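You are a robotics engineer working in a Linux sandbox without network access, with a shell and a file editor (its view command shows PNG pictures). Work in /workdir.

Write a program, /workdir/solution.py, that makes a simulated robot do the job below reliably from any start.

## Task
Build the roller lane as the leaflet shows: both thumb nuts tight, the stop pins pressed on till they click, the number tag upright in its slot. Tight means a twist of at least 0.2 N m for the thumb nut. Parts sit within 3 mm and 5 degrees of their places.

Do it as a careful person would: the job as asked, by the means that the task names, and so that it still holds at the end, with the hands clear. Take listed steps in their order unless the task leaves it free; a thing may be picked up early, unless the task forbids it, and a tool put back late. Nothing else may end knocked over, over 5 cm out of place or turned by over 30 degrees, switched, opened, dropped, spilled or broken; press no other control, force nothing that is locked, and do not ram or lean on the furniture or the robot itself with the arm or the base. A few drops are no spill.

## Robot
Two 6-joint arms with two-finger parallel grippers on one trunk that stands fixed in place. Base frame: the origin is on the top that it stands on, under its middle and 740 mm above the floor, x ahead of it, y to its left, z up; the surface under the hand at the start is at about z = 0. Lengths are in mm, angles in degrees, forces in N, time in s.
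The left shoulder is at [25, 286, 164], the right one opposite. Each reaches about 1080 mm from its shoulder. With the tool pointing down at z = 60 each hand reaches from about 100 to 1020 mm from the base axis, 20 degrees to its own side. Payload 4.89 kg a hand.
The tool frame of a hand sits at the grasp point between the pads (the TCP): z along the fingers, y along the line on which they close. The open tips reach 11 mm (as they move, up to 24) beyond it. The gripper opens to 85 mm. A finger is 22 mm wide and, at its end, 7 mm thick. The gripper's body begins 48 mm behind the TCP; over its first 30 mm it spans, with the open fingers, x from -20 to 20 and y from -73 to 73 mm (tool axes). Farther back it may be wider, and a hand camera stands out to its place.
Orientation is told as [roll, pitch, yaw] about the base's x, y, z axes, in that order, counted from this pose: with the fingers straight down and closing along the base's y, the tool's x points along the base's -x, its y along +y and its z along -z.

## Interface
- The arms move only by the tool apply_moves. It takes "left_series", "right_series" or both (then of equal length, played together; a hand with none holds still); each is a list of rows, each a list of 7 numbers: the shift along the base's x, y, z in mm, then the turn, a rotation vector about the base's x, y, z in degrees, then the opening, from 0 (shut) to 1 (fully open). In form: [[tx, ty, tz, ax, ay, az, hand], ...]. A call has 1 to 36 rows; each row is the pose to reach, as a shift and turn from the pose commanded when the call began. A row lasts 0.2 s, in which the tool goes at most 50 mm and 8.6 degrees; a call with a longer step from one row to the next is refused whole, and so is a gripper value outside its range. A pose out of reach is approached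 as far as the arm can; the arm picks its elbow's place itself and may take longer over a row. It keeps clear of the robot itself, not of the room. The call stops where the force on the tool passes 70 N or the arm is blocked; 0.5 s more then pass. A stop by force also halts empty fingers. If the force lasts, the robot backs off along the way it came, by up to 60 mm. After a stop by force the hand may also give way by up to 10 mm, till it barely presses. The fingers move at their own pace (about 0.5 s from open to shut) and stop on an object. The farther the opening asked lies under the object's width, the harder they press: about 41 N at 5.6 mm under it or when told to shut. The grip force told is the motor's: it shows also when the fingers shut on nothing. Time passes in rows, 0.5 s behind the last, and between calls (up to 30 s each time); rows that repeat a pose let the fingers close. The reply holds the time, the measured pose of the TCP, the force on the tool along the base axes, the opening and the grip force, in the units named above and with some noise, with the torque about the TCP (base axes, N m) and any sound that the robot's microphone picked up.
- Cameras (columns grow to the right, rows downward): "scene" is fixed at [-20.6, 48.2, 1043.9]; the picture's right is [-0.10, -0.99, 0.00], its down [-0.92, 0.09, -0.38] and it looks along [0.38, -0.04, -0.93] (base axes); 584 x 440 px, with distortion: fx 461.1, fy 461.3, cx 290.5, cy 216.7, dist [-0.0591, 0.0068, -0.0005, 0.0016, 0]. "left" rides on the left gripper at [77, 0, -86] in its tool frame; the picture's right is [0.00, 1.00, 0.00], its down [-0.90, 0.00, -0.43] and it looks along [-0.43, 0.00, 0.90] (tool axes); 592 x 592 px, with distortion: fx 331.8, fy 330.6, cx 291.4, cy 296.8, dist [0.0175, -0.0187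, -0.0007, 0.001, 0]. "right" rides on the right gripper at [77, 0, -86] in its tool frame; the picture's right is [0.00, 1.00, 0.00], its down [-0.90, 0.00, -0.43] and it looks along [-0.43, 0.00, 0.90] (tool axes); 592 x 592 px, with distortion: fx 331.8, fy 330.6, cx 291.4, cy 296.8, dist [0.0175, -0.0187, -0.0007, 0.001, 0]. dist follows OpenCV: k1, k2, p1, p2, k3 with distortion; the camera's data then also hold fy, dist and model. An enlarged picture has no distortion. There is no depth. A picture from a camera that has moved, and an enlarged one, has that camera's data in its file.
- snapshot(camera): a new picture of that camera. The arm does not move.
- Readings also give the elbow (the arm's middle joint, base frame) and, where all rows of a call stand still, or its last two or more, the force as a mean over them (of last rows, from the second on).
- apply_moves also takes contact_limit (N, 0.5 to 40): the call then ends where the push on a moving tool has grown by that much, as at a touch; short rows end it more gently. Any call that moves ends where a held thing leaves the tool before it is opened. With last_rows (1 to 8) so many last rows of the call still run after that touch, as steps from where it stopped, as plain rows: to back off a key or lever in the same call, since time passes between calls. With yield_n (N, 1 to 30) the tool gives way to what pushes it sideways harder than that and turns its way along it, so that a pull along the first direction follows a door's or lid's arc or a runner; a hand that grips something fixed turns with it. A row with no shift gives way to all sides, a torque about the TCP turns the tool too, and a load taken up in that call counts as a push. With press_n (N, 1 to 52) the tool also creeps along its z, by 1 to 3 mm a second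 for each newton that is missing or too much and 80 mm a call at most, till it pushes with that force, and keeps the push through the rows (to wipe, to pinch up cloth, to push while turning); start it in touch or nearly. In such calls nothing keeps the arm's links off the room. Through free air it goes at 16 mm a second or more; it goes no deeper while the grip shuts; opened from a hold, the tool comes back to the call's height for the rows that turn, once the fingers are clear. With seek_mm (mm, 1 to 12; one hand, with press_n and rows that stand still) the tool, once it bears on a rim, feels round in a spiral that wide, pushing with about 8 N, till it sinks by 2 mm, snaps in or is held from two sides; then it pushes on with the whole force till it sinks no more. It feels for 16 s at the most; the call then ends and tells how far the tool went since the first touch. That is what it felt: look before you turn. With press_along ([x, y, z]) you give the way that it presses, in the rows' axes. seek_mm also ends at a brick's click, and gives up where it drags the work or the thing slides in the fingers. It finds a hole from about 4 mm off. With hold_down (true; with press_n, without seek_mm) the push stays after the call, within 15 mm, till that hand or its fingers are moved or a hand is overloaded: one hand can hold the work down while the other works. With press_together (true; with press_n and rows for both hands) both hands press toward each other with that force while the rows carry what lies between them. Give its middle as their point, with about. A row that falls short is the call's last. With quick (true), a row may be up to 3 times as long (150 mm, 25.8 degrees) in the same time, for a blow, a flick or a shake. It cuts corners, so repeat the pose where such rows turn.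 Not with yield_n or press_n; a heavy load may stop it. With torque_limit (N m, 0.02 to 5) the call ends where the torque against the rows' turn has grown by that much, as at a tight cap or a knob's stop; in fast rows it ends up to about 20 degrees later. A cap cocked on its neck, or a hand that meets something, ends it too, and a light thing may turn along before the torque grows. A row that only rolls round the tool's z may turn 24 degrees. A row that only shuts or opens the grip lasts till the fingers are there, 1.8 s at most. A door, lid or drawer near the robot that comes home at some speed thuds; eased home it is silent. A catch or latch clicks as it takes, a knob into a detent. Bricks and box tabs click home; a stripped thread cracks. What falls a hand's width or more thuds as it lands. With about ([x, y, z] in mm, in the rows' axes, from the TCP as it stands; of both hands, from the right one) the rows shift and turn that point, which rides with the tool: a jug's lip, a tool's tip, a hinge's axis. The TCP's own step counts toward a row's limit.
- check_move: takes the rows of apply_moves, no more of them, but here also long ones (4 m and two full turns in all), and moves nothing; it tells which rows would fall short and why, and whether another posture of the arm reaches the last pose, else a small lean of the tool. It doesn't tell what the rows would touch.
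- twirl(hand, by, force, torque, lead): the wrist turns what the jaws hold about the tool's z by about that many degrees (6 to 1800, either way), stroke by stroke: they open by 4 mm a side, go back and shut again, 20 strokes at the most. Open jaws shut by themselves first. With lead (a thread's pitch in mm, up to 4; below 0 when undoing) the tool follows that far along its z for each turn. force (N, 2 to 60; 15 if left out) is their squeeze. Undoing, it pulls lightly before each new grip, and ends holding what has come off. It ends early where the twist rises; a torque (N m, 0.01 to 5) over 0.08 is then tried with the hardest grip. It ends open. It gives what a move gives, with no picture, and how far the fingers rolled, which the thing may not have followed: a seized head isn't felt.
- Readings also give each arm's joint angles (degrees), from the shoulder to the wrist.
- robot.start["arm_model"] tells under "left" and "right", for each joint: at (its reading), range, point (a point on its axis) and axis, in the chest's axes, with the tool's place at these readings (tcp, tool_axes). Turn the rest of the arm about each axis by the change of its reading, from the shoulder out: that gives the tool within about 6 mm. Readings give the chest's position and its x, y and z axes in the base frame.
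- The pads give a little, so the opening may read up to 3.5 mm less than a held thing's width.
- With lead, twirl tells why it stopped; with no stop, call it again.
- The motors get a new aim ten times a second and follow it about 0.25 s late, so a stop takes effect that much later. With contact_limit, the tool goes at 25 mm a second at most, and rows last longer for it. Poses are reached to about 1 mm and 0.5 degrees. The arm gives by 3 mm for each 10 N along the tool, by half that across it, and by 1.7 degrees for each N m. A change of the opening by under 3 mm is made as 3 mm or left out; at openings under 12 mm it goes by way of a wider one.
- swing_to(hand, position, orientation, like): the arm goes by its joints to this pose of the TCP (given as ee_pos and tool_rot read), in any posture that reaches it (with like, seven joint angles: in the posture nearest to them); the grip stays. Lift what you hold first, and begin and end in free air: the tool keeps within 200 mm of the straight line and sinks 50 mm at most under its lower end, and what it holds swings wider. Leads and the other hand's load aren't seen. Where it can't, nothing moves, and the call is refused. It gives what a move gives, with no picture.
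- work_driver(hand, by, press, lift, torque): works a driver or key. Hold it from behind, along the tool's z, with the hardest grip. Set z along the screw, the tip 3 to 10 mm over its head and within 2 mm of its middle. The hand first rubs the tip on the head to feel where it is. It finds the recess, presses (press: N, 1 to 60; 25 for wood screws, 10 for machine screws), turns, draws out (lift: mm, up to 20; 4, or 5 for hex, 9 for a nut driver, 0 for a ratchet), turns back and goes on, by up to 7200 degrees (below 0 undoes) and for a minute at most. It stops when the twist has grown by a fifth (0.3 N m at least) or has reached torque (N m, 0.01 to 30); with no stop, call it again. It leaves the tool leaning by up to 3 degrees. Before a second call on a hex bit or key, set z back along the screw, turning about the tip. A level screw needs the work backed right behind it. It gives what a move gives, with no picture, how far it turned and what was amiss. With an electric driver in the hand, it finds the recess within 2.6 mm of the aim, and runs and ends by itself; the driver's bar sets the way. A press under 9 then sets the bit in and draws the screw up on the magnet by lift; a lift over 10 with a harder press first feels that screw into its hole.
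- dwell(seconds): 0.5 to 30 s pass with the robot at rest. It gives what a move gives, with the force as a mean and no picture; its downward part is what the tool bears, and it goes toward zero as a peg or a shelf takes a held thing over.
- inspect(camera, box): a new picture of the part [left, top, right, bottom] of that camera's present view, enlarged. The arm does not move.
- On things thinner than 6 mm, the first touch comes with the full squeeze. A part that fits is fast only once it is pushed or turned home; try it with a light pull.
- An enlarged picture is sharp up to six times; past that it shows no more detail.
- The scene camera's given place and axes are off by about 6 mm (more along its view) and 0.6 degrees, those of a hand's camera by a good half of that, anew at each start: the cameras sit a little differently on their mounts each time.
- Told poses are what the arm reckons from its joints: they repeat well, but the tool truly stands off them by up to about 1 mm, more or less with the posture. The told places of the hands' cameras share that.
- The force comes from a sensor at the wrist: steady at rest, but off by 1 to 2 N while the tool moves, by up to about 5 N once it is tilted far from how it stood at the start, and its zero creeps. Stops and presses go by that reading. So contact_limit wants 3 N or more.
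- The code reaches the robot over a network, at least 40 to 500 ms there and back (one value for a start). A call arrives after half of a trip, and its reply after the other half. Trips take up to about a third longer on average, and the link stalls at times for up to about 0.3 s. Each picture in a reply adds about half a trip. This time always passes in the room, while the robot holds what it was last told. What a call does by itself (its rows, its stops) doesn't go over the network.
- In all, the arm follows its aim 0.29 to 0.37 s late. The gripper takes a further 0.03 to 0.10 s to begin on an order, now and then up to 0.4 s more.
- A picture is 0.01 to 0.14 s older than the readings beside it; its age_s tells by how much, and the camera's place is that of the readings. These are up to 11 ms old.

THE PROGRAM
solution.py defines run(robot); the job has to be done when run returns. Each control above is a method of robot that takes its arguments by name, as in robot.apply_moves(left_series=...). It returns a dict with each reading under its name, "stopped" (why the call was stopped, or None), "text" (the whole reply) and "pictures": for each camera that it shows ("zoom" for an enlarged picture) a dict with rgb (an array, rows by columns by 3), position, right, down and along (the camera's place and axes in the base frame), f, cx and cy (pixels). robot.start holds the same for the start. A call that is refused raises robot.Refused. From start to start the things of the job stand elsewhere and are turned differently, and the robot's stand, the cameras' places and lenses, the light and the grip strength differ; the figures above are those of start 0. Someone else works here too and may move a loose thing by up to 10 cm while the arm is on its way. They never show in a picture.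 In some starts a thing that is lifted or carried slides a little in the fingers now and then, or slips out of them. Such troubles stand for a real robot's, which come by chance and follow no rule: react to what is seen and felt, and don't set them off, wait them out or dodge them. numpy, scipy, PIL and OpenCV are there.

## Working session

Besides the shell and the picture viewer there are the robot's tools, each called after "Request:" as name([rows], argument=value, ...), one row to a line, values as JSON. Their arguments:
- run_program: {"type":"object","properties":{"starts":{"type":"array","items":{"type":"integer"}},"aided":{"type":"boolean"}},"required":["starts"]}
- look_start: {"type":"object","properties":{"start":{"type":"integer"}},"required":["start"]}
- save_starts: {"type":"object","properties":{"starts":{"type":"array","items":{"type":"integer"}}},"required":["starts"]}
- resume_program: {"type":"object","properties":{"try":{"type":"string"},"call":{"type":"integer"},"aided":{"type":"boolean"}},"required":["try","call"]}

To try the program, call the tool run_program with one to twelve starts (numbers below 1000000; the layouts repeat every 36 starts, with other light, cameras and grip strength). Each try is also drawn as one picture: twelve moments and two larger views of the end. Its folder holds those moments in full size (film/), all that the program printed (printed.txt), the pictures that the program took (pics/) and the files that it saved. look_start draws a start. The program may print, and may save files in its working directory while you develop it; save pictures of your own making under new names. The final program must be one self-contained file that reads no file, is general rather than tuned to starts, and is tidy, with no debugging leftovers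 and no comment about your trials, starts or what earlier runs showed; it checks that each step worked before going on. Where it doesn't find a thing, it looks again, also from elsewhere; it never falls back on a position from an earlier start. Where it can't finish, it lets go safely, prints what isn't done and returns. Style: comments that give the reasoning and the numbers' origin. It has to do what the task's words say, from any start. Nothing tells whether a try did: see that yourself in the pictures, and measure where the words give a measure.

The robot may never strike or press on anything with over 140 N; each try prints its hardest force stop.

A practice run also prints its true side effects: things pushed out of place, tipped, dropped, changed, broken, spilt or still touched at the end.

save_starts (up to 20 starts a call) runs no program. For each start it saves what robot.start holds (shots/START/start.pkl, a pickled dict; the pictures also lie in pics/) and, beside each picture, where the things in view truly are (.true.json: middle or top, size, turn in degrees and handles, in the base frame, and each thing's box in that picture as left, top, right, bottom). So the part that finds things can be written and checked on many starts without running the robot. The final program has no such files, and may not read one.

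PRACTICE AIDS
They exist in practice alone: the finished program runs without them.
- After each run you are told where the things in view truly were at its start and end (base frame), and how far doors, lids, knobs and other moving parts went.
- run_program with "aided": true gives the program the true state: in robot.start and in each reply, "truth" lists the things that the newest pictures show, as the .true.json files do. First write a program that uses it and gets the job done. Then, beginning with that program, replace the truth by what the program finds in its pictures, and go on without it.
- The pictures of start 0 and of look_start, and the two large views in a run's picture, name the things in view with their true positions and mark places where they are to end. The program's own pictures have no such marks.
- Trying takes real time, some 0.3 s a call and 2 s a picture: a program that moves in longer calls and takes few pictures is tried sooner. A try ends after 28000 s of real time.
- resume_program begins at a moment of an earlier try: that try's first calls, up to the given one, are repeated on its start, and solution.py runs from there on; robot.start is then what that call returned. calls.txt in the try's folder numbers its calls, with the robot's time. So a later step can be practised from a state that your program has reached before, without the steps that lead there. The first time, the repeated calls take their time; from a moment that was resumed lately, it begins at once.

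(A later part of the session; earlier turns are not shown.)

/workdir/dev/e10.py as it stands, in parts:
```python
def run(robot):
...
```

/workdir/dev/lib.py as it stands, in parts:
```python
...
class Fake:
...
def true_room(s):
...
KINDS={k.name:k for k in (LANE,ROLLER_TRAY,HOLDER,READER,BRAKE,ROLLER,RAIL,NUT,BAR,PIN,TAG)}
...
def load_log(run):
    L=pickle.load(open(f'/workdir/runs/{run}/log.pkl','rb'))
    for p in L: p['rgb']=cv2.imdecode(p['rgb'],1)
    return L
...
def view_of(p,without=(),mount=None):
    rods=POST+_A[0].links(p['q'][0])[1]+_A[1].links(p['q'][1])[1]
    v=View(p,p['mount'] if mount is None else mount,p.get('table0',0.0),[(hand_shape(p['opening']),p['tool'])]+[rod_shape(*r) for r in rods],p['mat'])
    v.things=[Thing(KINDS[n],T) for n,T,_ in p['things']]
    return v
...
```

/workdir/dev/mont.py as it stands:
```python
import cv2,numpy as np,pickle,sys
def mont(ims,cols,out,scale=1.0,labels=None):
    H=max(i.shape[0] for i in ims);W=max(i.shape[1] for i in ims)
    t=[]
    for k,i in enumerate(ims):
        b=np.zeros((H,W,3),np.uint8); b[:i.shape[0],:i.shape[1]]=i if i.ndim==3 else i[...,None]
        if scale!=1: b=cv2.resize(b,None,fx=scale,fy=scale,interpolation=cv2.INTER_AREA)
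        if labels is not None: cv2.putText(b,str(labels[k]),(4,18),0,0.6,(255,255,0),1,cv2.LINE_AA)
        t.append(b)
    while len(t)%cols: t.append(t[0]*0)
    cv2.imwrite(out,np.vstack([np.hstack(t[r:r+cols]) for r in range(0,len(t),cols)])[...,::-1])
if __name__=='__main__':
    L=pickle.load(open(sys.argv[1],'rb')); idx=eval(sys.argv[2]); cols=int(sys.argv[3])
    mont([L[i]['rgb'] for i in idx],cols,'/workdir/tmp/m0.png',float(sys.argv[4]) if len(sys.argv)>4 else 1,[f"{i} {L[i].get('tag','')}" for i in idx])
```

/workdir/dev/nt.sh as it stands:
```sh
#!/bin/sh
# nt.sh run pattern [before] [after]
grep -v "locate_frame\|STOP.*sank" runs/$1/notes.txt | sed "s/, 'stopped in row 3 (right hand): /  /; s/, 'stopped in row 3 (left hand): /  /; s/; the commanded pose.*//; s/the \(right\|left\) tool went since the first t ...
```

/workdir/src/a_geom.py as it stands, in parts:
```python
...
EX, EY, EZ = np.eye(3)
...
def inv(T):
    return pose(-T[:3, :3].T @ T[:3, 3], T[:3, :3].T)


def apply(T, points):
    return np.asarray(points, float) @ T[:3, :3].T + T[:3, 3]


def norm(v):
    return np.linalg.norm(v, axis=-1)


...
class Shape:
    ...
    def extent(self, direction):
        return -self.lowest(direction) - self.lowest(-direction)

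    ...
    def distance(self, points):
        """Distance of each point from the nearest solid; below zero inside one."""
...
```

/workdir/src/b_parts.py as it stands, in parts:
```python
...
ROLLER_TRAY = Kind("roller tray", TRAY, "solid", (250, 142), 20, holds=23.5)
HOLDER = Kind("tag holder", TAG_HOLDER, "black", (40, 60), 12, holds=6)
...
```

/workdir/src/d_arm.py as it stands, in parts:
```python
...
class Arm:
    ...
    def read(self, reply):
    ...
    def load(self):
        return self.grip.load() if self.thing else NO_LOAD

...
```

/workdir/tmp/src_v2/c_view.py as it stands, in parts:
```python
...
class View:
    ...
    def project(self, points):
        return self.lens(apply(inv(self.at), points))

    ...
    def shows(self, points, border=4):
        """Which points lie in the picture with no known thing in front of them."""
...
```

View /workdir/tmp/m0.png

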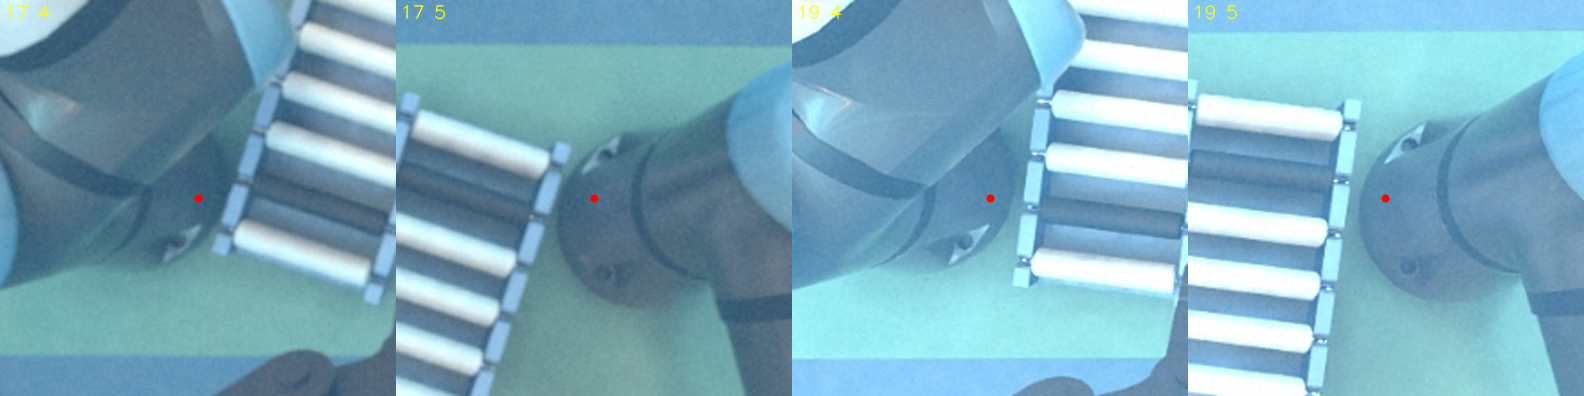

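```bash
cd /workdir && python3 - <<'E'
exec(open('/workdir/dev/lib.py').read())
for s in (17,19,14,0):
    rb=Fake(s); a=Arm(rb,'right'); print(s,a.shoulder,Arm(rb,'left').shoulder)
a=Arm(Fake(17),'right')
for e,q in(((159,-417),-42),((142,-454),-52),((154,-445),-42),((159,-398),-31),((147,-481),-50),((168,-375),-32),((164,-356),-21),((139,-312),12),((159,-348),3)):
    d=np.array(e)-a.shoulder[:2]; o=np.array([np.cos(np.radians(q)),np.sin(np.radians(q))]); print(e,round(norm(d)),'out',round(d@o),'aside',round(d@[-o[1],o[0]]))
print(rb.start['arm_model']['right'])
# nearest roller end / part to either base over all layouts
for s in range(36):
    room=true_room(s); best=[]
    for t in room.things:
        if t.kind in(ROLLER_TRAY,HOLDER): continue
        sh=t.shape; c=np.array(list(itertools.product(*[np.linspace(l,h,9) for l,h in zip(sh.low,sh.high)]))); c=c[sh.distance(c)<1]
        d=min(norm(apply(t.at,c)[:,:2]-a.shoulder[:2]).min() for a in room.arms)
        if d<135: best.append((t.kind.name,round(d)))
    if best: print(s,best)
E
```

```text
17 [  60.  -420.1  164. ] [ 60.  419.9 164. ]
19 [  60.  -420.2  164. ] [ 60.  419.8 164. ]
14 [  59.8 -419.9  163.7] [ 59.8 420.1 163.7]
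0 [  59.9 -419.9  164. ] [ 59.9 420.1 164. ]
(159, -417) 99 out 71 aside 69
(142, -454) 89 out 77 aside 44
(154, -445) 97 out 87 aside 44
(159, -398) 101 out 73 aside 70
(147, -481) 106 out 103 aside 28
(168, -375) 117 out 68 aside 95
(164, -356) 122 out 74 aside 97
(139, -312) 134 out 100 aside 89
(159, -348) 122 out 103 aside 67
{'at': [-5.83, 5.92, 0.0, 90.59, 96.5, 90.0, -5.87], 'range': [[-170.0, 170.0], [-95.0, 112.0], [0.0, 0.0], [2.0, 164.0], [-66.0, 273.0], [-170.0, 170.0], [-175.0, 175.0]], 'point': [[60.0, -420.0, 0.0], [74.0, -282.7, 0.0], [74.0, -282.7, 0.0], [104.3, -417.5, 422.8], [491.8, -457.0, 378.3], [504.7, -330.7, 378.3], [604.1, -340.8, 278.3]], 'axis': [[0.0, 0.0, 1.0], [0.1015, 0.9948, 0.0], [0.0, 0.0, 0.0], [0.1015, 0.9948, 0.0], [-0.1015, -0.9948, 0.0], [-0.9948, 0.1015, 0.0001], [-0.0001, 0.0, -1.0]], 'slides': [False, False, False, False, False, False, False], 'tcp': [604.1, -340.8, 136.3], 'tool_axes': [[-1.0, -0.0008, 0.0001], [-0.0008, 1.0, 0.0], [-0.0001, 0.0, -1.0]]}
3 [('number tag', 135)]
8 [('tag reader', 103), ('stop pin', 134)]
11 [('thumb nut', 127), ('thumb nut', 119)]
14 [('lane roller', 133), ('lane roller', 122), ('lane roller', 124)]
17 [('brake roller', 95), ('lane roller', 115), ('lane roller', 90)]
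18 [('number tag', 133)]
19 [('brake roller', 95), ('lane roller', 121), ('lane roller', 101), ('lane roller', 106), ('stop bar', 83)]
25 [('brake roller', 134), ('lane roller', 131), ('lane roller', 127)]
26 [('brake roller', 118), ('lane roller', 121), ('lane roller', 127)]
27 [('tag reader', 118), ('lane roller', 132)]
30 [('brake roller', 124), ('lane roller', 119), ('lane roller', 106), ('lane roller', 107)]
31 [('stop bar', 132)]
32 [('frame', 121)]
35 [('stop pin', 130)]
```

```bash
cd /workdir && dev/nt.sh 024_start19 "= stop bar" 0 7; dev/nt.sh 024_start17 "= brake roller" 0 7; python3 - <<'E'
exec(open('/workdir/dev/lib.py').read())
L=load_log('024_start19')
for p,n in zip(L,L[1:]):
    if p['tag']=='pick' and n['held'] and n['things'][n['held'][0]][0]=='stop bar':
        print(p['hand'],p['q'],[t for t in n['truth'] if t['name']=='stop bar'])
E
```

```text
  [353 882s] choose ===== stop bar right cost 5.77 tilt 20  
  [355 887s] locate #49 True stop bar [0.98, 0.98] err [-0.8  0.6  0.1]
  [358 893s] lower proud -0.47 off [-0.46 -0.17] deg 0.51 
  [361 898s] pick opening 22.4 grip 42.3
  [363 900s] in_hand #50 [0.2, 0.36, 0.28] [ 0.35 -5.6  -6.19 -1.71  0.19 -0.33] err [-1.9  1.4 12.5]
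  [366 905s] lower proud 31.71 off [0.18 0.47] deg 0.51 touch -1N
  [369 907s] in_hand #51 [0.18, 0.47, 0.31] [  0.23  -4.54 -14.21 -17.19   0.13  -0.27] err [-2.2  0.6 -1.5]
  [372 916s] lower proud -0.58 off [-0.76 -0.53] deg 0.31 touch 3N
  [48 115s] choose ===== brake roller right cost 4.11 tilt 20  
  [52 129s] locate #15 True roller tray [0.27, 0.6] 
  [52 129s] locate #15 True brake roller [0.6, 0.68, 0.68] err [ 0.1  0.4 -0.8]
  [55 137s] lower proud 0.17 off [0.45 0.39] deg 0.42 
  [58 141s] pick opening 21.8 grip 32.0
  [63 158s] in_hand #16 [0.13, 0.46, 0.2] [  0.09   5.44   7.74 -14.5    0.15  -0.47] err [-4.2 -0.1  4.8]
  [66 164s] lower proud 14.05 off [-0.25  0.6 ] deg 0.24 touch 1N
   SEEK call 67 [': [-1.8, -0.3, -7.2]'  it sank and bears again, or is held from two sides
right [array([-130.1,  -10.1,   70.1,   59.9,   89.9,   69.7]), array([  63. ,   52. ,   49.7,   95.2,   70.9, -109.8])] [{'name': 'stop bar', 'centre': [182.0, 119.0, 82.0], 'size': [22.0, 100.0, 12.0], 'yaw': -87.0, 'tilt': 27, 'foot_top_z': [54.0, 111.0]}]
```

```bash
cd /workdir && cat > dev/t19.py <<'E'
exec(open('/workdir/dev/lib.py').read())
n=0; lat={}
for f in sorted(glob.glob('/workdir/runs/%s_*/log.pkl'%sys.argv[1])):
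    L=pickle.load(open(f,'rb')); run=f.split('/')[-2]
    for p0,p in zip(L,L[1:]):
        if p0['tag']=='pick' and p['held'] and p['truth']:
            name,T,_=p['things'][p['held'][0]]; k=KINDS[name]; c=apply(T,k.shape.middle); n+=1
            t=min([t for t in p['truth'] if t['name']==name],key=lambda t:norm(c-t['centre']),default=None)
            if t is None: continue
            d=T[:3,:3].T@(t['centre']-c); h=t['foot_top_z'][1]-t['foot_top_z'][0]-k.shape.extent(EZ)
            if norm(d)>2.6 or h>(10 if 'roller' in name else 2.1): print(run,p['i'],name,d.round(1),'extra height',round(h),[round(x[2],2) for x in p['fits'][:3]])
            F=p['fits'][0]; lat.setdefault((run[-2:],p['hand'][0]),[]).append(apply(inv(p['tool']),apply(F[1],k.shape.middle))[1])
print(n); print({k:round(float(np.median(v)),1) for k,v in lat.items()})
E
python3 dev/t19.py "02[134]"
```

```text
021_start1 13 tag reader [-372.9 -232.7   94.7] extra height 2 [0.9, 0.9, 0.9]
021_start1 16 brake roller [-434.1  -23.5   82.7] extra height 5 [0.78, 0.78, 0.78]
021_start1 19 lane roller [-41.7   0.4  -0.2] extra height 5 [0.81, 0.82, 0.8]
021_start1 22 lane roller [84.2  0.8  0.1] extra height 5 [0.79, 0.8, 0.79]
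021_start1 25 lane roller [-83.4   0.4  -0. ] extra height 5 [0.79, 0.78, 0.79]
021_start1 28 lane roller [42.5  0.3  0. ] extra height 5 [0.75, 0.76, 0.76]
021_start1 31 lane roller [-209.2   -3.2   82.4] extra height 5 [0.75, 0.78, 0.74]
021_start1 34 guide rail [-33.6  20.6   0. ] extra height 0 [0.93, 0.93, 0.93]
021_start1 37 guide rail [-34.1 -90.3  96. ] extra height 1 [0.95, 0.95, 0.95]
021_start1 40 thumb nut [  62.7 -384.7   95.7] extra height 2 [0.72, 0.77, 0.72]
021_start1 43 thumb nut [94.8 59.8 53.8] extra height 1 [0.66, 0.67, 0.67]
021_start1 46 stop bar [ 103.  -100.3   95. ] extra height 0 [0.92, 0.92, 0.93]
021_start1 49 stop pin [165.5   7.   95. ] extra height 0 [0.64, 0.62, 0.64]
021_start1 52 stop pin [ -95.7 -296.9   42. ] extra height 0 [0.73, 0.72, 0.72]
021_start1 55 number tag [-109.5  -97.1   88.9] extra height 1 [0.77, 0.55, 0.56]
021_start1 61 number tag [  38.8 -127.1   93.7] extra height 1 [0.74, 0.77, 0.78]
024_start10 13 tag reader [ 0.1 -1.2 -0. ] extra height 3 [0.9, 0.7, 0.88]
024_start12 13 tag reader [-0.5  0.5 -2.6] extra height 2 [0.75, 0.89, 0.86]
024_start12 58 number tag [-0.2  2.1  6.7] extra height 9 [0.47, 0.75, 0.68]
024_start13 13 tag reader [0.4 0.  0.2] extra height 3 [0.76, 0.82, 0.82]
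024_start14 13 tag reader [-0.3 -0.7 -1. ] extra height 3 [0.92, 0.94, 0.94]
024_start15 61 number tag [-0.8  2.4 -3.5] extra height 1 [0.63, 0.66, 0.66]
024_start15 67 number tag [-0.3  2.6 -3.7] extra height 1 [0.72, 0.78, 0.74]
024_start15 73 number tag [-0.6  0.   2.7] extra height 1 [0.75, 0.73, 0.62]
024_start17 16 brake roller [0.1 0.9 3.1] extra height 52 [0.13, 0.46, 0.2]
024_start17 23 lane roller [0.1 2.  3. ] extra height 71 [0.2, 0.22, 0.21]
024_start19 16 brake roller [-0.4  0.5  3. ] extra height 60 [0.14, 0.3, 0.18]
024_start19 50 stop bar [ -1.1  -6.7 -18.9] extra height 45 [0.2, 0.36, 0.28]
024_start2 13 tag reader [0.  0.8 0.5] extra height 3 [0.94, 0.94, 0.94]
024_start2 57 stop pin [ 0.2 -4.  -5.9] extra height 0 [0.37, 0.69, 0.52]
024_start6 13 tag reader [ 0.   0.3 -4.1] extra height 2 [0.58, 0.93, 0.76]
024_start6 31 lane roller [-0.1  0.3  0.5] extra height 12 [0.7, 0.71, 0.7]
024_start6 43 thumb nut [-0.1  0.   0.2] extra height 3 [0.68, 0.75, 0.67]
190
{('t1', 'r'): 0.6, ('t2', 'r'): -0.1, ('10', 'l'): 0.3, ('10', 'r'): 0.3, ('12', 'l'): -1.0, ('13', 'r'): 0.5, ('14', 'r'): 0.3, ('14', 'l'): 0.5, ('15', 'r'): 0.0, ('17', 'r'): -0.1, ('19', 'r'): 0.1, ('t2', 'l'): 0.3, ('t3', 'r'): 0.5, ('t3', 'l'): 1.1, ('t6', 'r'): -0.3}
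```

```bash
cd /workdir && cat > dev/t20.py <<'E'
exec(open('/workdir/dev/lib.py').read())
ims=[];lab=[]
for f in sorted(glob.glob('/workdir/runs/024_*')):
    L=load_log(f.split('/')[-1]); best=[]
    for p in L[7:]:
        v=view_of(p); 
        for n,T,pl in L[-1]['things'] if 0 else p['things']:
            if n=='number tag' and not p['held']:
                fits=[x for q in L for x in q['fits'] if x[0]=='number tag'][:2]; T=max(fits,key=lambda x:x[2])[1]
                e=apply(inv(T),v.eye)-(0,0,24)
                if v.shows(apply(T,[(0,-20,36),(0,20,36),(0,0,14)])).all() and p['i']<50: best.append((abs(e[0])/norm(e)**2,p['i'],T,np.sign(e[0])))
    if not best: continue
    _,i,T,sg=max(best,key=lambda b:b[0]); v=view_of(L[i])
    y,z=np.meshgrid(np.arange(-22,22,.2)*sg,np.arange(38,-2,-.2)); uv=v.project(apply(T,np.stack([0*y+2*sg,y,z],-1))).astype(np.float32)
    im=cv2.remap(v.rgb,uv,None,cv2.INTER_CUBIC); ims.append((np.clip(im/np.percentile(im,99),0,1)*255).astype(np.uint8)); lab.append(f[-2:]+' %d'%sg)
for run in ('024_start2','024_start3','024_start13','024_start17'):
    L=load_log(run); p=L[13]; v=view_of(p); T=max([x for x in p['fits'] if x[0]=='tag reader'],key=lambda x:x[2])[1]
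    y,x=np.meshgrid(np.arange(-27,27,.25),np.arange(-25,25,.25)); uv=v.project(apply(T,np.stack([x,y,0*x+14.2],-1))).astype(np.float32)
    im=cv2.remap(v.rgb,uv,None,cv2.INTER_CUBIC); ims.append((np.clip(im/np.percentile(im,99),0,1)*255).astype(np.uint8)); lab.append('')
    g=im.astype(float).sum(2); 
    from scipy.signal import find_peaks
    print((find_peaks(-g[92:108].mean(0),prominence=12)[0]*.25-27),(find_peaks(-g[:,100:116].mean(1),prominence=12)[0]*.25-25))
mont(ims,7,'/workdir/tmp/m0.png',1,lab)
E
python3 dev/t20.py
```

```text
[-19.5  -16.25 -12.75   5.75  13.75  17.    20.5 ] [-20.   -12.    -8.5   -5.25   5.     8.5   11.75  16.  ]
[-23.5  -19.25 -16.   -12.5    4.25  13.5   16.75  20.  ] [-16.5  -12.    -8.75  -5.25   5.     8.25  11.75  16.25  20.  ]
[-23.75 -18.5  -15.25 -12.    -8.75  13.75  17.    20.25] [-20.   -11.75  -8.5   -5.     5.25   6.75   8.75  12.    20.75]
[-20.   -16.5  -13.25  13.    16.5   19.75] [-20.   -11.75  -8.25  -5.     5.25   8.75  12.    20.5 ]
```

View /workdir/tmp/m0.png

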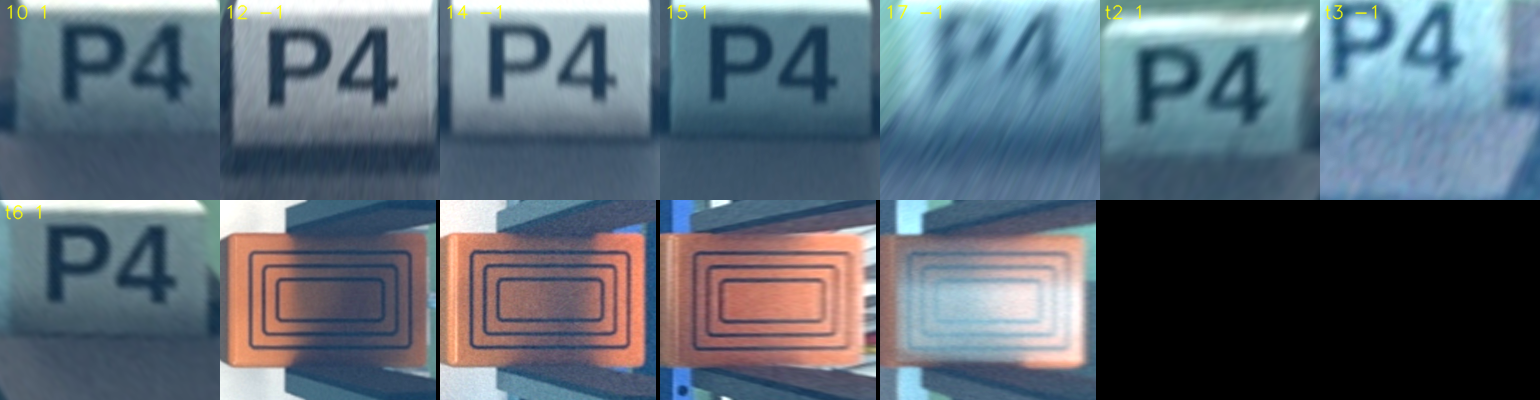

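```bash
cd /workdir; ls; ls src dev; wc -l src/*; cat build.sh; cat src/a_geom.py src/b_parts.py
```

```text
build.sh
dev
pics
runs
shots
solution.py
src
start0
tmp
dev:
an4.py
base0.py
dims.pkl
dims2.py
e1.py
e10.py
e2.py
e3.py
e4.py
e5.py
e6.py
e7.py
e8.py
e9.py
fitdims.py
geo.py
hooks.py
kin0.py
lib.py
meas.py
mont.py
nt.sh
ov.py
ov2.py
t0.py
t1.py
t10.py
t11.py
t12.py
t13.py
t14.py
t15.py
t16.py
t17.py
t18.py
t19.py
t2.py
t20.py
t3.py
t4.py
t5.py
t6.py
t7.py
t8.py
t9.py
tail.py
x1.py
x2.py

src:
a_geom.py
b_parts.py
c_view.py
d_arm.py
f_room.py
g_plan.py
h_eyes.py
i_find.py
k_job.py
  207 src/a_geom.py
  180 src/b_parts.py
  264 src/c_view.py
  212 src/d_arm.py
  162 src/f_room.py
  184 src/g_plan.py
  252 src/h_eyes.py
   20 src/i_find.py
  263 src/k_job.py
 1744 total
#!/bin/sh
cd /workdir
if [ "$1" = final ]; then cat src/[a-y]_*.py > solution.py; else cat src/[a-y]_*.py dev/tail.py dev/hooks.py $2 > solution.py; fi
python3 -m py_compile solution.py && rm -rf __pycache__
import copy
import itertools
from dataclasses import dataclass

import cv2
import numpy as np
from scipy.spatial.transform import Rotation

# ----------------------------------------------------------------------------------------------
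# Poses. A pose is a 4 x 4 matrix; lengths are in mm and angles in degrees throughout.
# ----------------------------------------------------------------------------------------------

EX, EY, EZ = np.eye(3)


class Trouble(Exception):
    """Something didn't work out; the message tells what was seen or felt."""


class Gone(Trouble):
    """A thing is nowhere to be seen, so that trying again is of no use."""


def rot(vector):
    return Rotation.from_rotvec(np.radians(vector)).as_matrix()


def rotvec(matrix):
    return np.degrees(Rotation.from_matrix(matrix[:3, :3]).as_rotvec())


def pose(place=(0, 0, 0), axes=None):
    T = np.eye(4)
    T[:3, 3] = place
    if axes is not None:
        T[:3, :3] = axes
    return T


def shift(x=0.0, y=0.0, z=0.0):
    return pose((x, y, z))


def turn(x=0.0, y=0.0, z=0.0):
    return pose(axes=rot((x, y, z)))


def flat(x, y, z, yaw):
    return pose((x, y, z), rot((0, 0, yaw)))


def nudge(six):
    """A small motion given as three shifts and a rotation vector."""
    return pose(six[:3], rot(six[3:6]))


def inv(T):
    return pose(-T[:3, :3].T @ T[:3, 3], T[:3, :3].T)


def apply(T, points):
    return np.asarray(points, float) @ T[:3, :3].T + T[:3, 3]


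def norm(v):
    return np.linalg.norm(v, axis=-1)


def unit(v):
    return v / np.maximum(norm(v), 1e-9)[..., None]


def yaw_of(T):
    return np.degrees(np.arctan2(T[1, 0], T[0, 0]))


def wrap(angle, period=360.0):
    return (angle + period / 2) % period - period / 2


def angle_between(a, b):
    return np.degrees(np.arccos(np.clip(np.dot(unit(a), unit(b)), -1, 1)))


def gap(A, B):
    """How far two poses are apart: (mm, degrees)."""
    return norm(A[:3, 3] - B[:3, 3]), norm(rotvec(inv(A) @ B))


# ----------------------------------------------------------------------------------------------
# Shapes: the edges that a camera can see, and the solids that hide them or are in the way.
# ----------------------------------------------------------------------------------------------

class Shape:
    def __init__(self, spacing):
        self.spacing = spacing
        self.points = np.zeros((0, 3))
        self.tangents = np.zeros((0, 3))
        self.boxes = []  # (low corner, high corner)
        self.drums = []  # (axis number, middle, half length, radius)
        self.tubes = []  # drums whose two outlines are used as edges
        self.low, self.high = np.full(3, np.inf), np.full(3, -np.inf)  # a box around all solids

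    def _add(self, points, tangents):
        self.points = np.vstack([self.points, points])
        self.tangents = np.vstack([self.tangents, np.broadcast_to(tangents, points.shape)])

    def _enclose(self, low, high):
        self.low, self.high = np.minimum(self.low, low), np.maximum(self.high, high)

    def _fractions(self, length, widest=np.inf):
        count = max(2, round(length / min(self.spacing, widest)))
        return (np.arange(count)[:, None] + 0.5) / count

    def line(self, a, b, widest=np.inf):
        a, b = np.array(a, float), np.array(b, float)
        self._add(a + (b - a) * self._fractions(norm(b - a), widest), unit(b - a))

    def outline(self, corners):
        for a, b in zip(corners, corners[1:] + corners[:1]):
            self.line(a, b)

    def rectangle(self, x0, x1, y0, y1, z):
        self.outline([(x0, y0, z), (x1, y0, z), (x1, y1, z), (x0, y1, z)])

    def ring(self, middle, radius, axis=2, count=16):
        a = np.linspace(0, 2 * np.pi, count, endpoint=False)[:, None]
        u, v = np.eye(3)[(axis + 1) % 3], np.eye(3)[(axis + 2) % 3]
        self._add(np.array(middle) + radius * (np.cos(a) * u + np.sin(a) * v),
                  np.cos(a) * v - np.sin(a) * u)

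    def box(self, x0, x1, y0, y1, z0, z1, edges=False):
        self.boxes.append((np.minimum((x0, y0, z0), (x1, y1, z1)).astype(float),
                           np.maximum((x0, y0, z0), (x1, y1, z1)).astype(float)))
        self._enclose(*self.boxes[-1])
        if edges:
            self.rectangle(x0, x1, y0, y1, z0)
            self.rectangle(x0, x1, y0, y1, z1)
            for x, y in itertools.product((x0, x1), (y0, y1)):
                self.line((x, y, z0), (x, y, z1))

    def drum(self, middle, length, radius, axis=2, outlines=True):
        self.drums.append((axis, np.array(middle, float), length / 2, radius))
        half = np.where(np.arange(3) == axis, length / 2, radius)
        self._enclose(middle - half, middle + half)
        if outlines:
            self.tubes.append(self.drums[-1])

    @property
    def middle(self):
        return (self.low + self.high) / 2

    def lowest(self, up):
        """The height of the lowest point, with this direction upward."""
        return min([np.minimum(low * up, high * up).sum() for low, high in self.boxes]
                   + [middle @ up - half * abs(up[axis]) - radius * np.sqrt(max(1 - up[axis] ** 2, 0))
                      for axis, middle, half, radius in self.drums])

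    def extent(self, direction):
        return -self.lowest(direction) - self.lowest(-direction)

    def edges(self, eye):
        """Points and tangents of all edges, with the outlines of round bodies as seen from eye."""
        points, tangents = [self.points], [self.tangents]
        for axis, middle, half, radius in self.tubes:
            along = np.eye(3)[axis]
            out = (eye - middle) * (1 - along)
            if norm(out) > 2 * radius:
                c = radius / norm(out)
                steps = (self._fractions(2 * half, radius / 2) * 2 - 1) * half * along
                for side in (-1, 1):
                    rim = c * unit(out) + side * np.sqrt(1 - c * c) * np.cross(along, unit(out))
                    points.append(middle + radius * rim + steps)
                    tangents.append(np.broadcast_to(along, steps.shape))
        return np.vstack(points), np.vstack(tangents)

    def hides(self, points, eye, grow):
        """Which points a solid, grown by so much, hides from eye (all in this shape's axes)."""
        ray = eye - points
        ray = np.where(np.abs(ray) < 1e-9, 1e-9, ray)
        hidden = np.zeros(len(points), bool)
        for low, high in self.boxes:
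            a, b = (low - grow - points) / ray, (high + grow - points) / ray
            enter, leave = np.minimum(a, b).max(1), np.maximum(a, b).min(1)
            hidden |= np.maximum(enter, 0) < np.minimum(leave, 1)
        for axis, middle, half, radius in self.drums:
            p = points - middle
            a, b = (-half - grow - p[:, axis]) / ray[:, axis], (half + grow - p[:, axis]) / ray[:, axis]
            enter, leave = np.maximum(np.minimum(a, b), 0), np.minimum(np.maximum(a, b), 1)
            across = 1 - np.eye(3)[axis]
            p, r = p * across, ray * across
            nearest = np.clip(-(p * r).sum(1) / (r * r).sum(1), enter, leave)
            hidden |= (enter < leave) & (norm(p + nearest[:, None] * r) < radius + grow)
        return hidden

    def distance(self, points):
        """Distance of each point from the nearest solid; below zero inside one."""
        best = np.full(len(points), np.inf)
        for low, high in self.boxes:
            d = np.maximum(low - points, points - high)
            best = np.minimum(best, norm(np.maximum(d, 0)) + np.minimum(d.max(1), 0))
        for axis, middle, half, radius in self.drums:
            p = points - middle
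            d = np.c_[np.abs(p[:, axis]) - half, norm(p * (1 - np.eye(3)[axis])) - radius]
            best = np.minimum(best, norm(np.maximum(d, 0)) + np.minimum(d.max(1), 0))
        return best

# ----------------------------------------------------------------------------------------------
# The kit, as measured in close pictures. A part's own axes: z up as it sits in the lane, the
# fingers close along x, and y is its long side. The frame's: origin on the table midway between
# the studs, x from the deck toward the open end.
# ----------------------------------------------------------------------------------------------

NOTCHES = (-115, -69, -23, 23, 69, 115)
TRAY_SLOTS = (-105, -63, -21, 21, 63, 105)
SIDES = (-1, 1)


def trough_shape(first, last, notches, inner, floor, top):
    """A floor between two notched walls, as both the frame and the roller tray have."""
    s = Shape(7)
    ends = [first] + [x + e for x in notches for e in (-5.4, 5.4)] + [last]
    for g in SIDES:
        for a, b in zip(ends[::2], ends[1::2]):
            s.rectangle(a, b, g * inner, g * 71, top)
        s.box(first, last, g * inner, g * 71, 0, top)
        s.line((first, g * 71, 0), (last, g * 71, 0))
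        s.line((last, g * 71, 0), (last, g * 71, top))
    s.rectangle(first, last, -inner, inner, floor)
    s.box(first, last, -inner, inner, 0, floor)
    return s


def frame_shape():
    s = trough_shape(-140, 150, NOTCHES, 57, 7, 40)
    for g in SIDES:
        s.line((-205, g * 71, 0), (-140, g * 71, 0))
        for x, y, top, radius, tip in ((-92, 64, 49, 2.5, 1.3), (92, 64, 49, 2.5, 1.3),
                                       (0, 64, 66, 3, 2), (-158, 26, 56, 3, 1.8)):
            s.ring((x, g * y, top), tip, count=8)
            s.drum((x, g * y, (top + 30) / 2), top - 30, radius)
        s.line((g * 21, -29, 13), (g * 21, 29, 13))
        s.line((-194 + g * 4.5, -20, 30), (-194 + g * 4.5, 20, 30))
        s.line((-198, g * 20.75, 30), (-190, g * 20.75, 30), widest=1)  # the tag's slot has little play lengthwise
        s.box(g * 18, g * 21, -29, 29, 7, 13)
        s.line((-205, g * 71, 0), (-205, g * 71, 30))
    s.rectangle(-205, -140, -71, 71, 30)
    s.line((-205, -71, 0), (-205, 71, 0))
    s.box(-205, -140, -71, 71, 0, 30)
    return s


def reader_shape():
    s = Shape(3)
    s.box(-16.7, 16.7, -24.7, 24.7, 0.3, 13.7, edges=True)  # 34 x 50 x 14 with rounded edges
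    return s


def roller_shape():
    s = Shape(4)
    s.drum((0, 0, 0), 106, 11, axis=1)
    s.drum((0, 0, 0), 110, 9, axis=1, outlines=False)
    for g in SIDES:
        s.drum((0, g * 62, 0), 14, 3, axis=1)
        s.ring((0, g * 53, 0), 11, axis=1, count=24)
        s.ring((0, g * 55, 0), 9, axis=1, count=24)
        s.ring((0, g * 69, 0), 2.8, axis=1, count=8)
    return s


def holed_bar_shape(width, length, height, holes):
    s = Shape(length / 30)
    s.box(-width / 2, width / 2, -length / 2, length / 2, 0, height, edges=True)
    for y, radius in holes:
        s.ring((0, y, height), radius)
    return s


def tag_shape():
    s = Shape(3)
    s.box(-2, 2, -20, 20, 0.3, 35.7, edges=True)
    return s


def nut_shape():
    s = Shape(3)
    s.drum((0, 0, 2.5), 5, 7, outlines=False)
    s.drum((0, 0, 10.7), 11, 12.6)
    s.ring((0, 0, 5.2), 12.6, count=36)
    s.ring((0, 0, 16.3), 12.6, count=36)
    s.ring((0, 0, 17), 5.3)  # the brass bush
    s.ring((0, 0, 17), 3.3)
    return s


def pin_shape():
    s = Shape(2)
    s.drum((0, 0, 9.5), 19, 8)
    s.drum((0, 0, 20.5), 3, 4.5, outlines=False)
    s.ring((0, 0, 0), 8, count=24)
    s.ring((0, 0, 19), 8, count=24)
    s.ring((0, 0, 22), 4.5)
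    return s


def tag_holder_shape():
    s = Shape(4)
    for g in SIDES:
        s.box(g * 4.5, g * 20, -30, 30, 0, 20, edges=True)
    return s


FRAME, TRAY, TAG_HOLDER = frame_shape(), trough_shape(-125, 125, TRAY_SLOTS, 58, 6, 28), tag_holder_shape()


class Kind:
    """A kind of thing.

    colour, size: its look from above, at the height `level` over the table.
    tips, floor: in own axes, where the fingertips belong, and how low their corners may come.
    slack: how much wider than the thing the fingers open.
    others: second-best grips, each as (turned by, shifted along it by, raised by).
    entry: how far above its place it first meets the lane.
    falls: the other ways in which it can come to rest, as rotation vectors.
    holds: for a tray or holder, the height of the origin of what sits in it."""

    def __init__(self, name, shape, colour, size, level, tips=0, floor=0, slack=14, others=(), entry=0, falls=(),
                 holds=0):
        self.name, self.shape, self.colour, self.size, self.level = name, shape, colour, size, level
        self.tips, self.floor, self.slack, self.others, self.entry = tips, floor, slack, others, entry
        self.holds = holds
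        self.round = size[0] == size[1]
        self.turns = np.arange(0, 360, 15 if self.round else 180)  # after these it is the same thing
        # Its poses on the table, the upright one first.
        self.rests = [pose((0, 0, -shape.lowest(rot(v)[2])), rot(v)) for v in [(0, 0, 0), *falls]]

    def rest_of(self, T):
        """The way of resting that is nearest to this pose."""
        return max(self.rests, key=lambda rest: rest[2, :3] @ T[2, :3])


class Thing:
    def __init__(self, kind, at):
        self.kind, self.shape, self.at = kind, kind.shape, at
        self.placed = False
        self.lost = False  # it isn't at `at` any more
        self.carrier = None  # the tray, holder or frame that it sits in

    @property
    def middle(self):
        return apply(self.at, self.shape.middle)

    def covers(self, points, grow=0.0):
        """Whether points lie over the thing's footprint, grown by so much."""
        local = apply(inv(self.at), points * (1, 1, 0) + self.middle * EZ)
        return ((local > self.shape.low - grow) & (local < self.shape.high + grow)).all(-1)


ON_SIDE, ON_FLANK, ON_TOP = (90, 0, 0), (0, 90, 0), (180, 0, 0)
ON_BOSS = (42, 0, 0)  # a nut leaning on the rims of its boss and its body

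LANE = Kind("frame", FRAME, "solid", (355, 142), 20)
ROLLER_TRAY = Kind("roller tray", TRAY, "solid", (250, 142), 20, holds=23.5)
HOLDER = Kind("tag holder", TAG_HOLDER, "black", (40, 60), 12, holds=6)
# The reader is taken above the pocket's rim, and a roller with the fingers in the 20 mm gaps beside it.
READER = Kind("tag reader", reader_shape(), "orange", (34, 50), 10, tips=7, floor=7, others=[(90, 0, 0)], entry=6,
              falls=[ON_SIDE, ON_FLANK])
BRAKE = Kind("brake roller", roller_shape(), "black", (22, 110), 11, tips=-5.5, floor=-10, slack=7, entry=16)
ROLLER = Kind("lane roller", BRAKE.shape, "white", (22, 110), 11, tips=-5.5, floor=-10, slack=7, entry=16)
RAIL = Kind("guide rail", holed_bar_shape(14, 260, 14, ((-92, 3.3), (0, 3.7), (92, 3.3))), "blue", (14, 260), 9,
            tips=3.5, floor=3, slack=10, others=[(0, 0, 4), (0, 46, 0), (0, -46, 0), (0, 46, 4), (0, -46, 4)],
            entry=26, falls=[ON_FLANK])
NUT = Kind("thumb nut", nut_shape(), "black", (26, 26), 10, tips=5, floor=3, entry=12, falls=[ON_BOSS, ON_SIDE, ON_TOP])
BAR = Kind("stop bar", holed_bar_shape(22, 100, 12, ((-26, 3.7), (26, 3.7))), "red", (22, 100), 8,
           tips=3, floor=2.5, slack=9, others=[(0, 36, 0), (0, -36, 0)], entry=26, falls=[ON_FLANK])
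PIN = Kind("stop pin", pin_shape(), "yellow", (16, 16), 12, tips=6, floor=3, entry=14, falls=[ON_SIDE, ON_TOP])
TAG = Kind("number tag", tag_shape(), "white", (4, 40), 20, tips=22, floor=17, entry=14, falls=[ON_FLANK])

# The leaflet's steps in order: what goes where, in the frame's axes. The brake roller takes the
# second notch from the stop end.
STEPS = ([(READER, shift(0, 0, 7)), (BRAKE, shift(NOTCHES[1], 0, 35))]
         + [(ROLLER, shift(x, 0, 35)) for x in NOTCHES if x != NOTCHES[1]]
         + [(RAIL, flat(0, g * 64, 40, 90)) for g in SIDES]
         + [(NUT, shift(0, g * 64, 54)) for g in SIDES]
         + [(BAR, shift(-158, 0, 30))]
         + [(PIN, shift(-158, g * 26, 42)) for g in SIDES]
         + [(TAG, shift(-194, 0, 16))])
```

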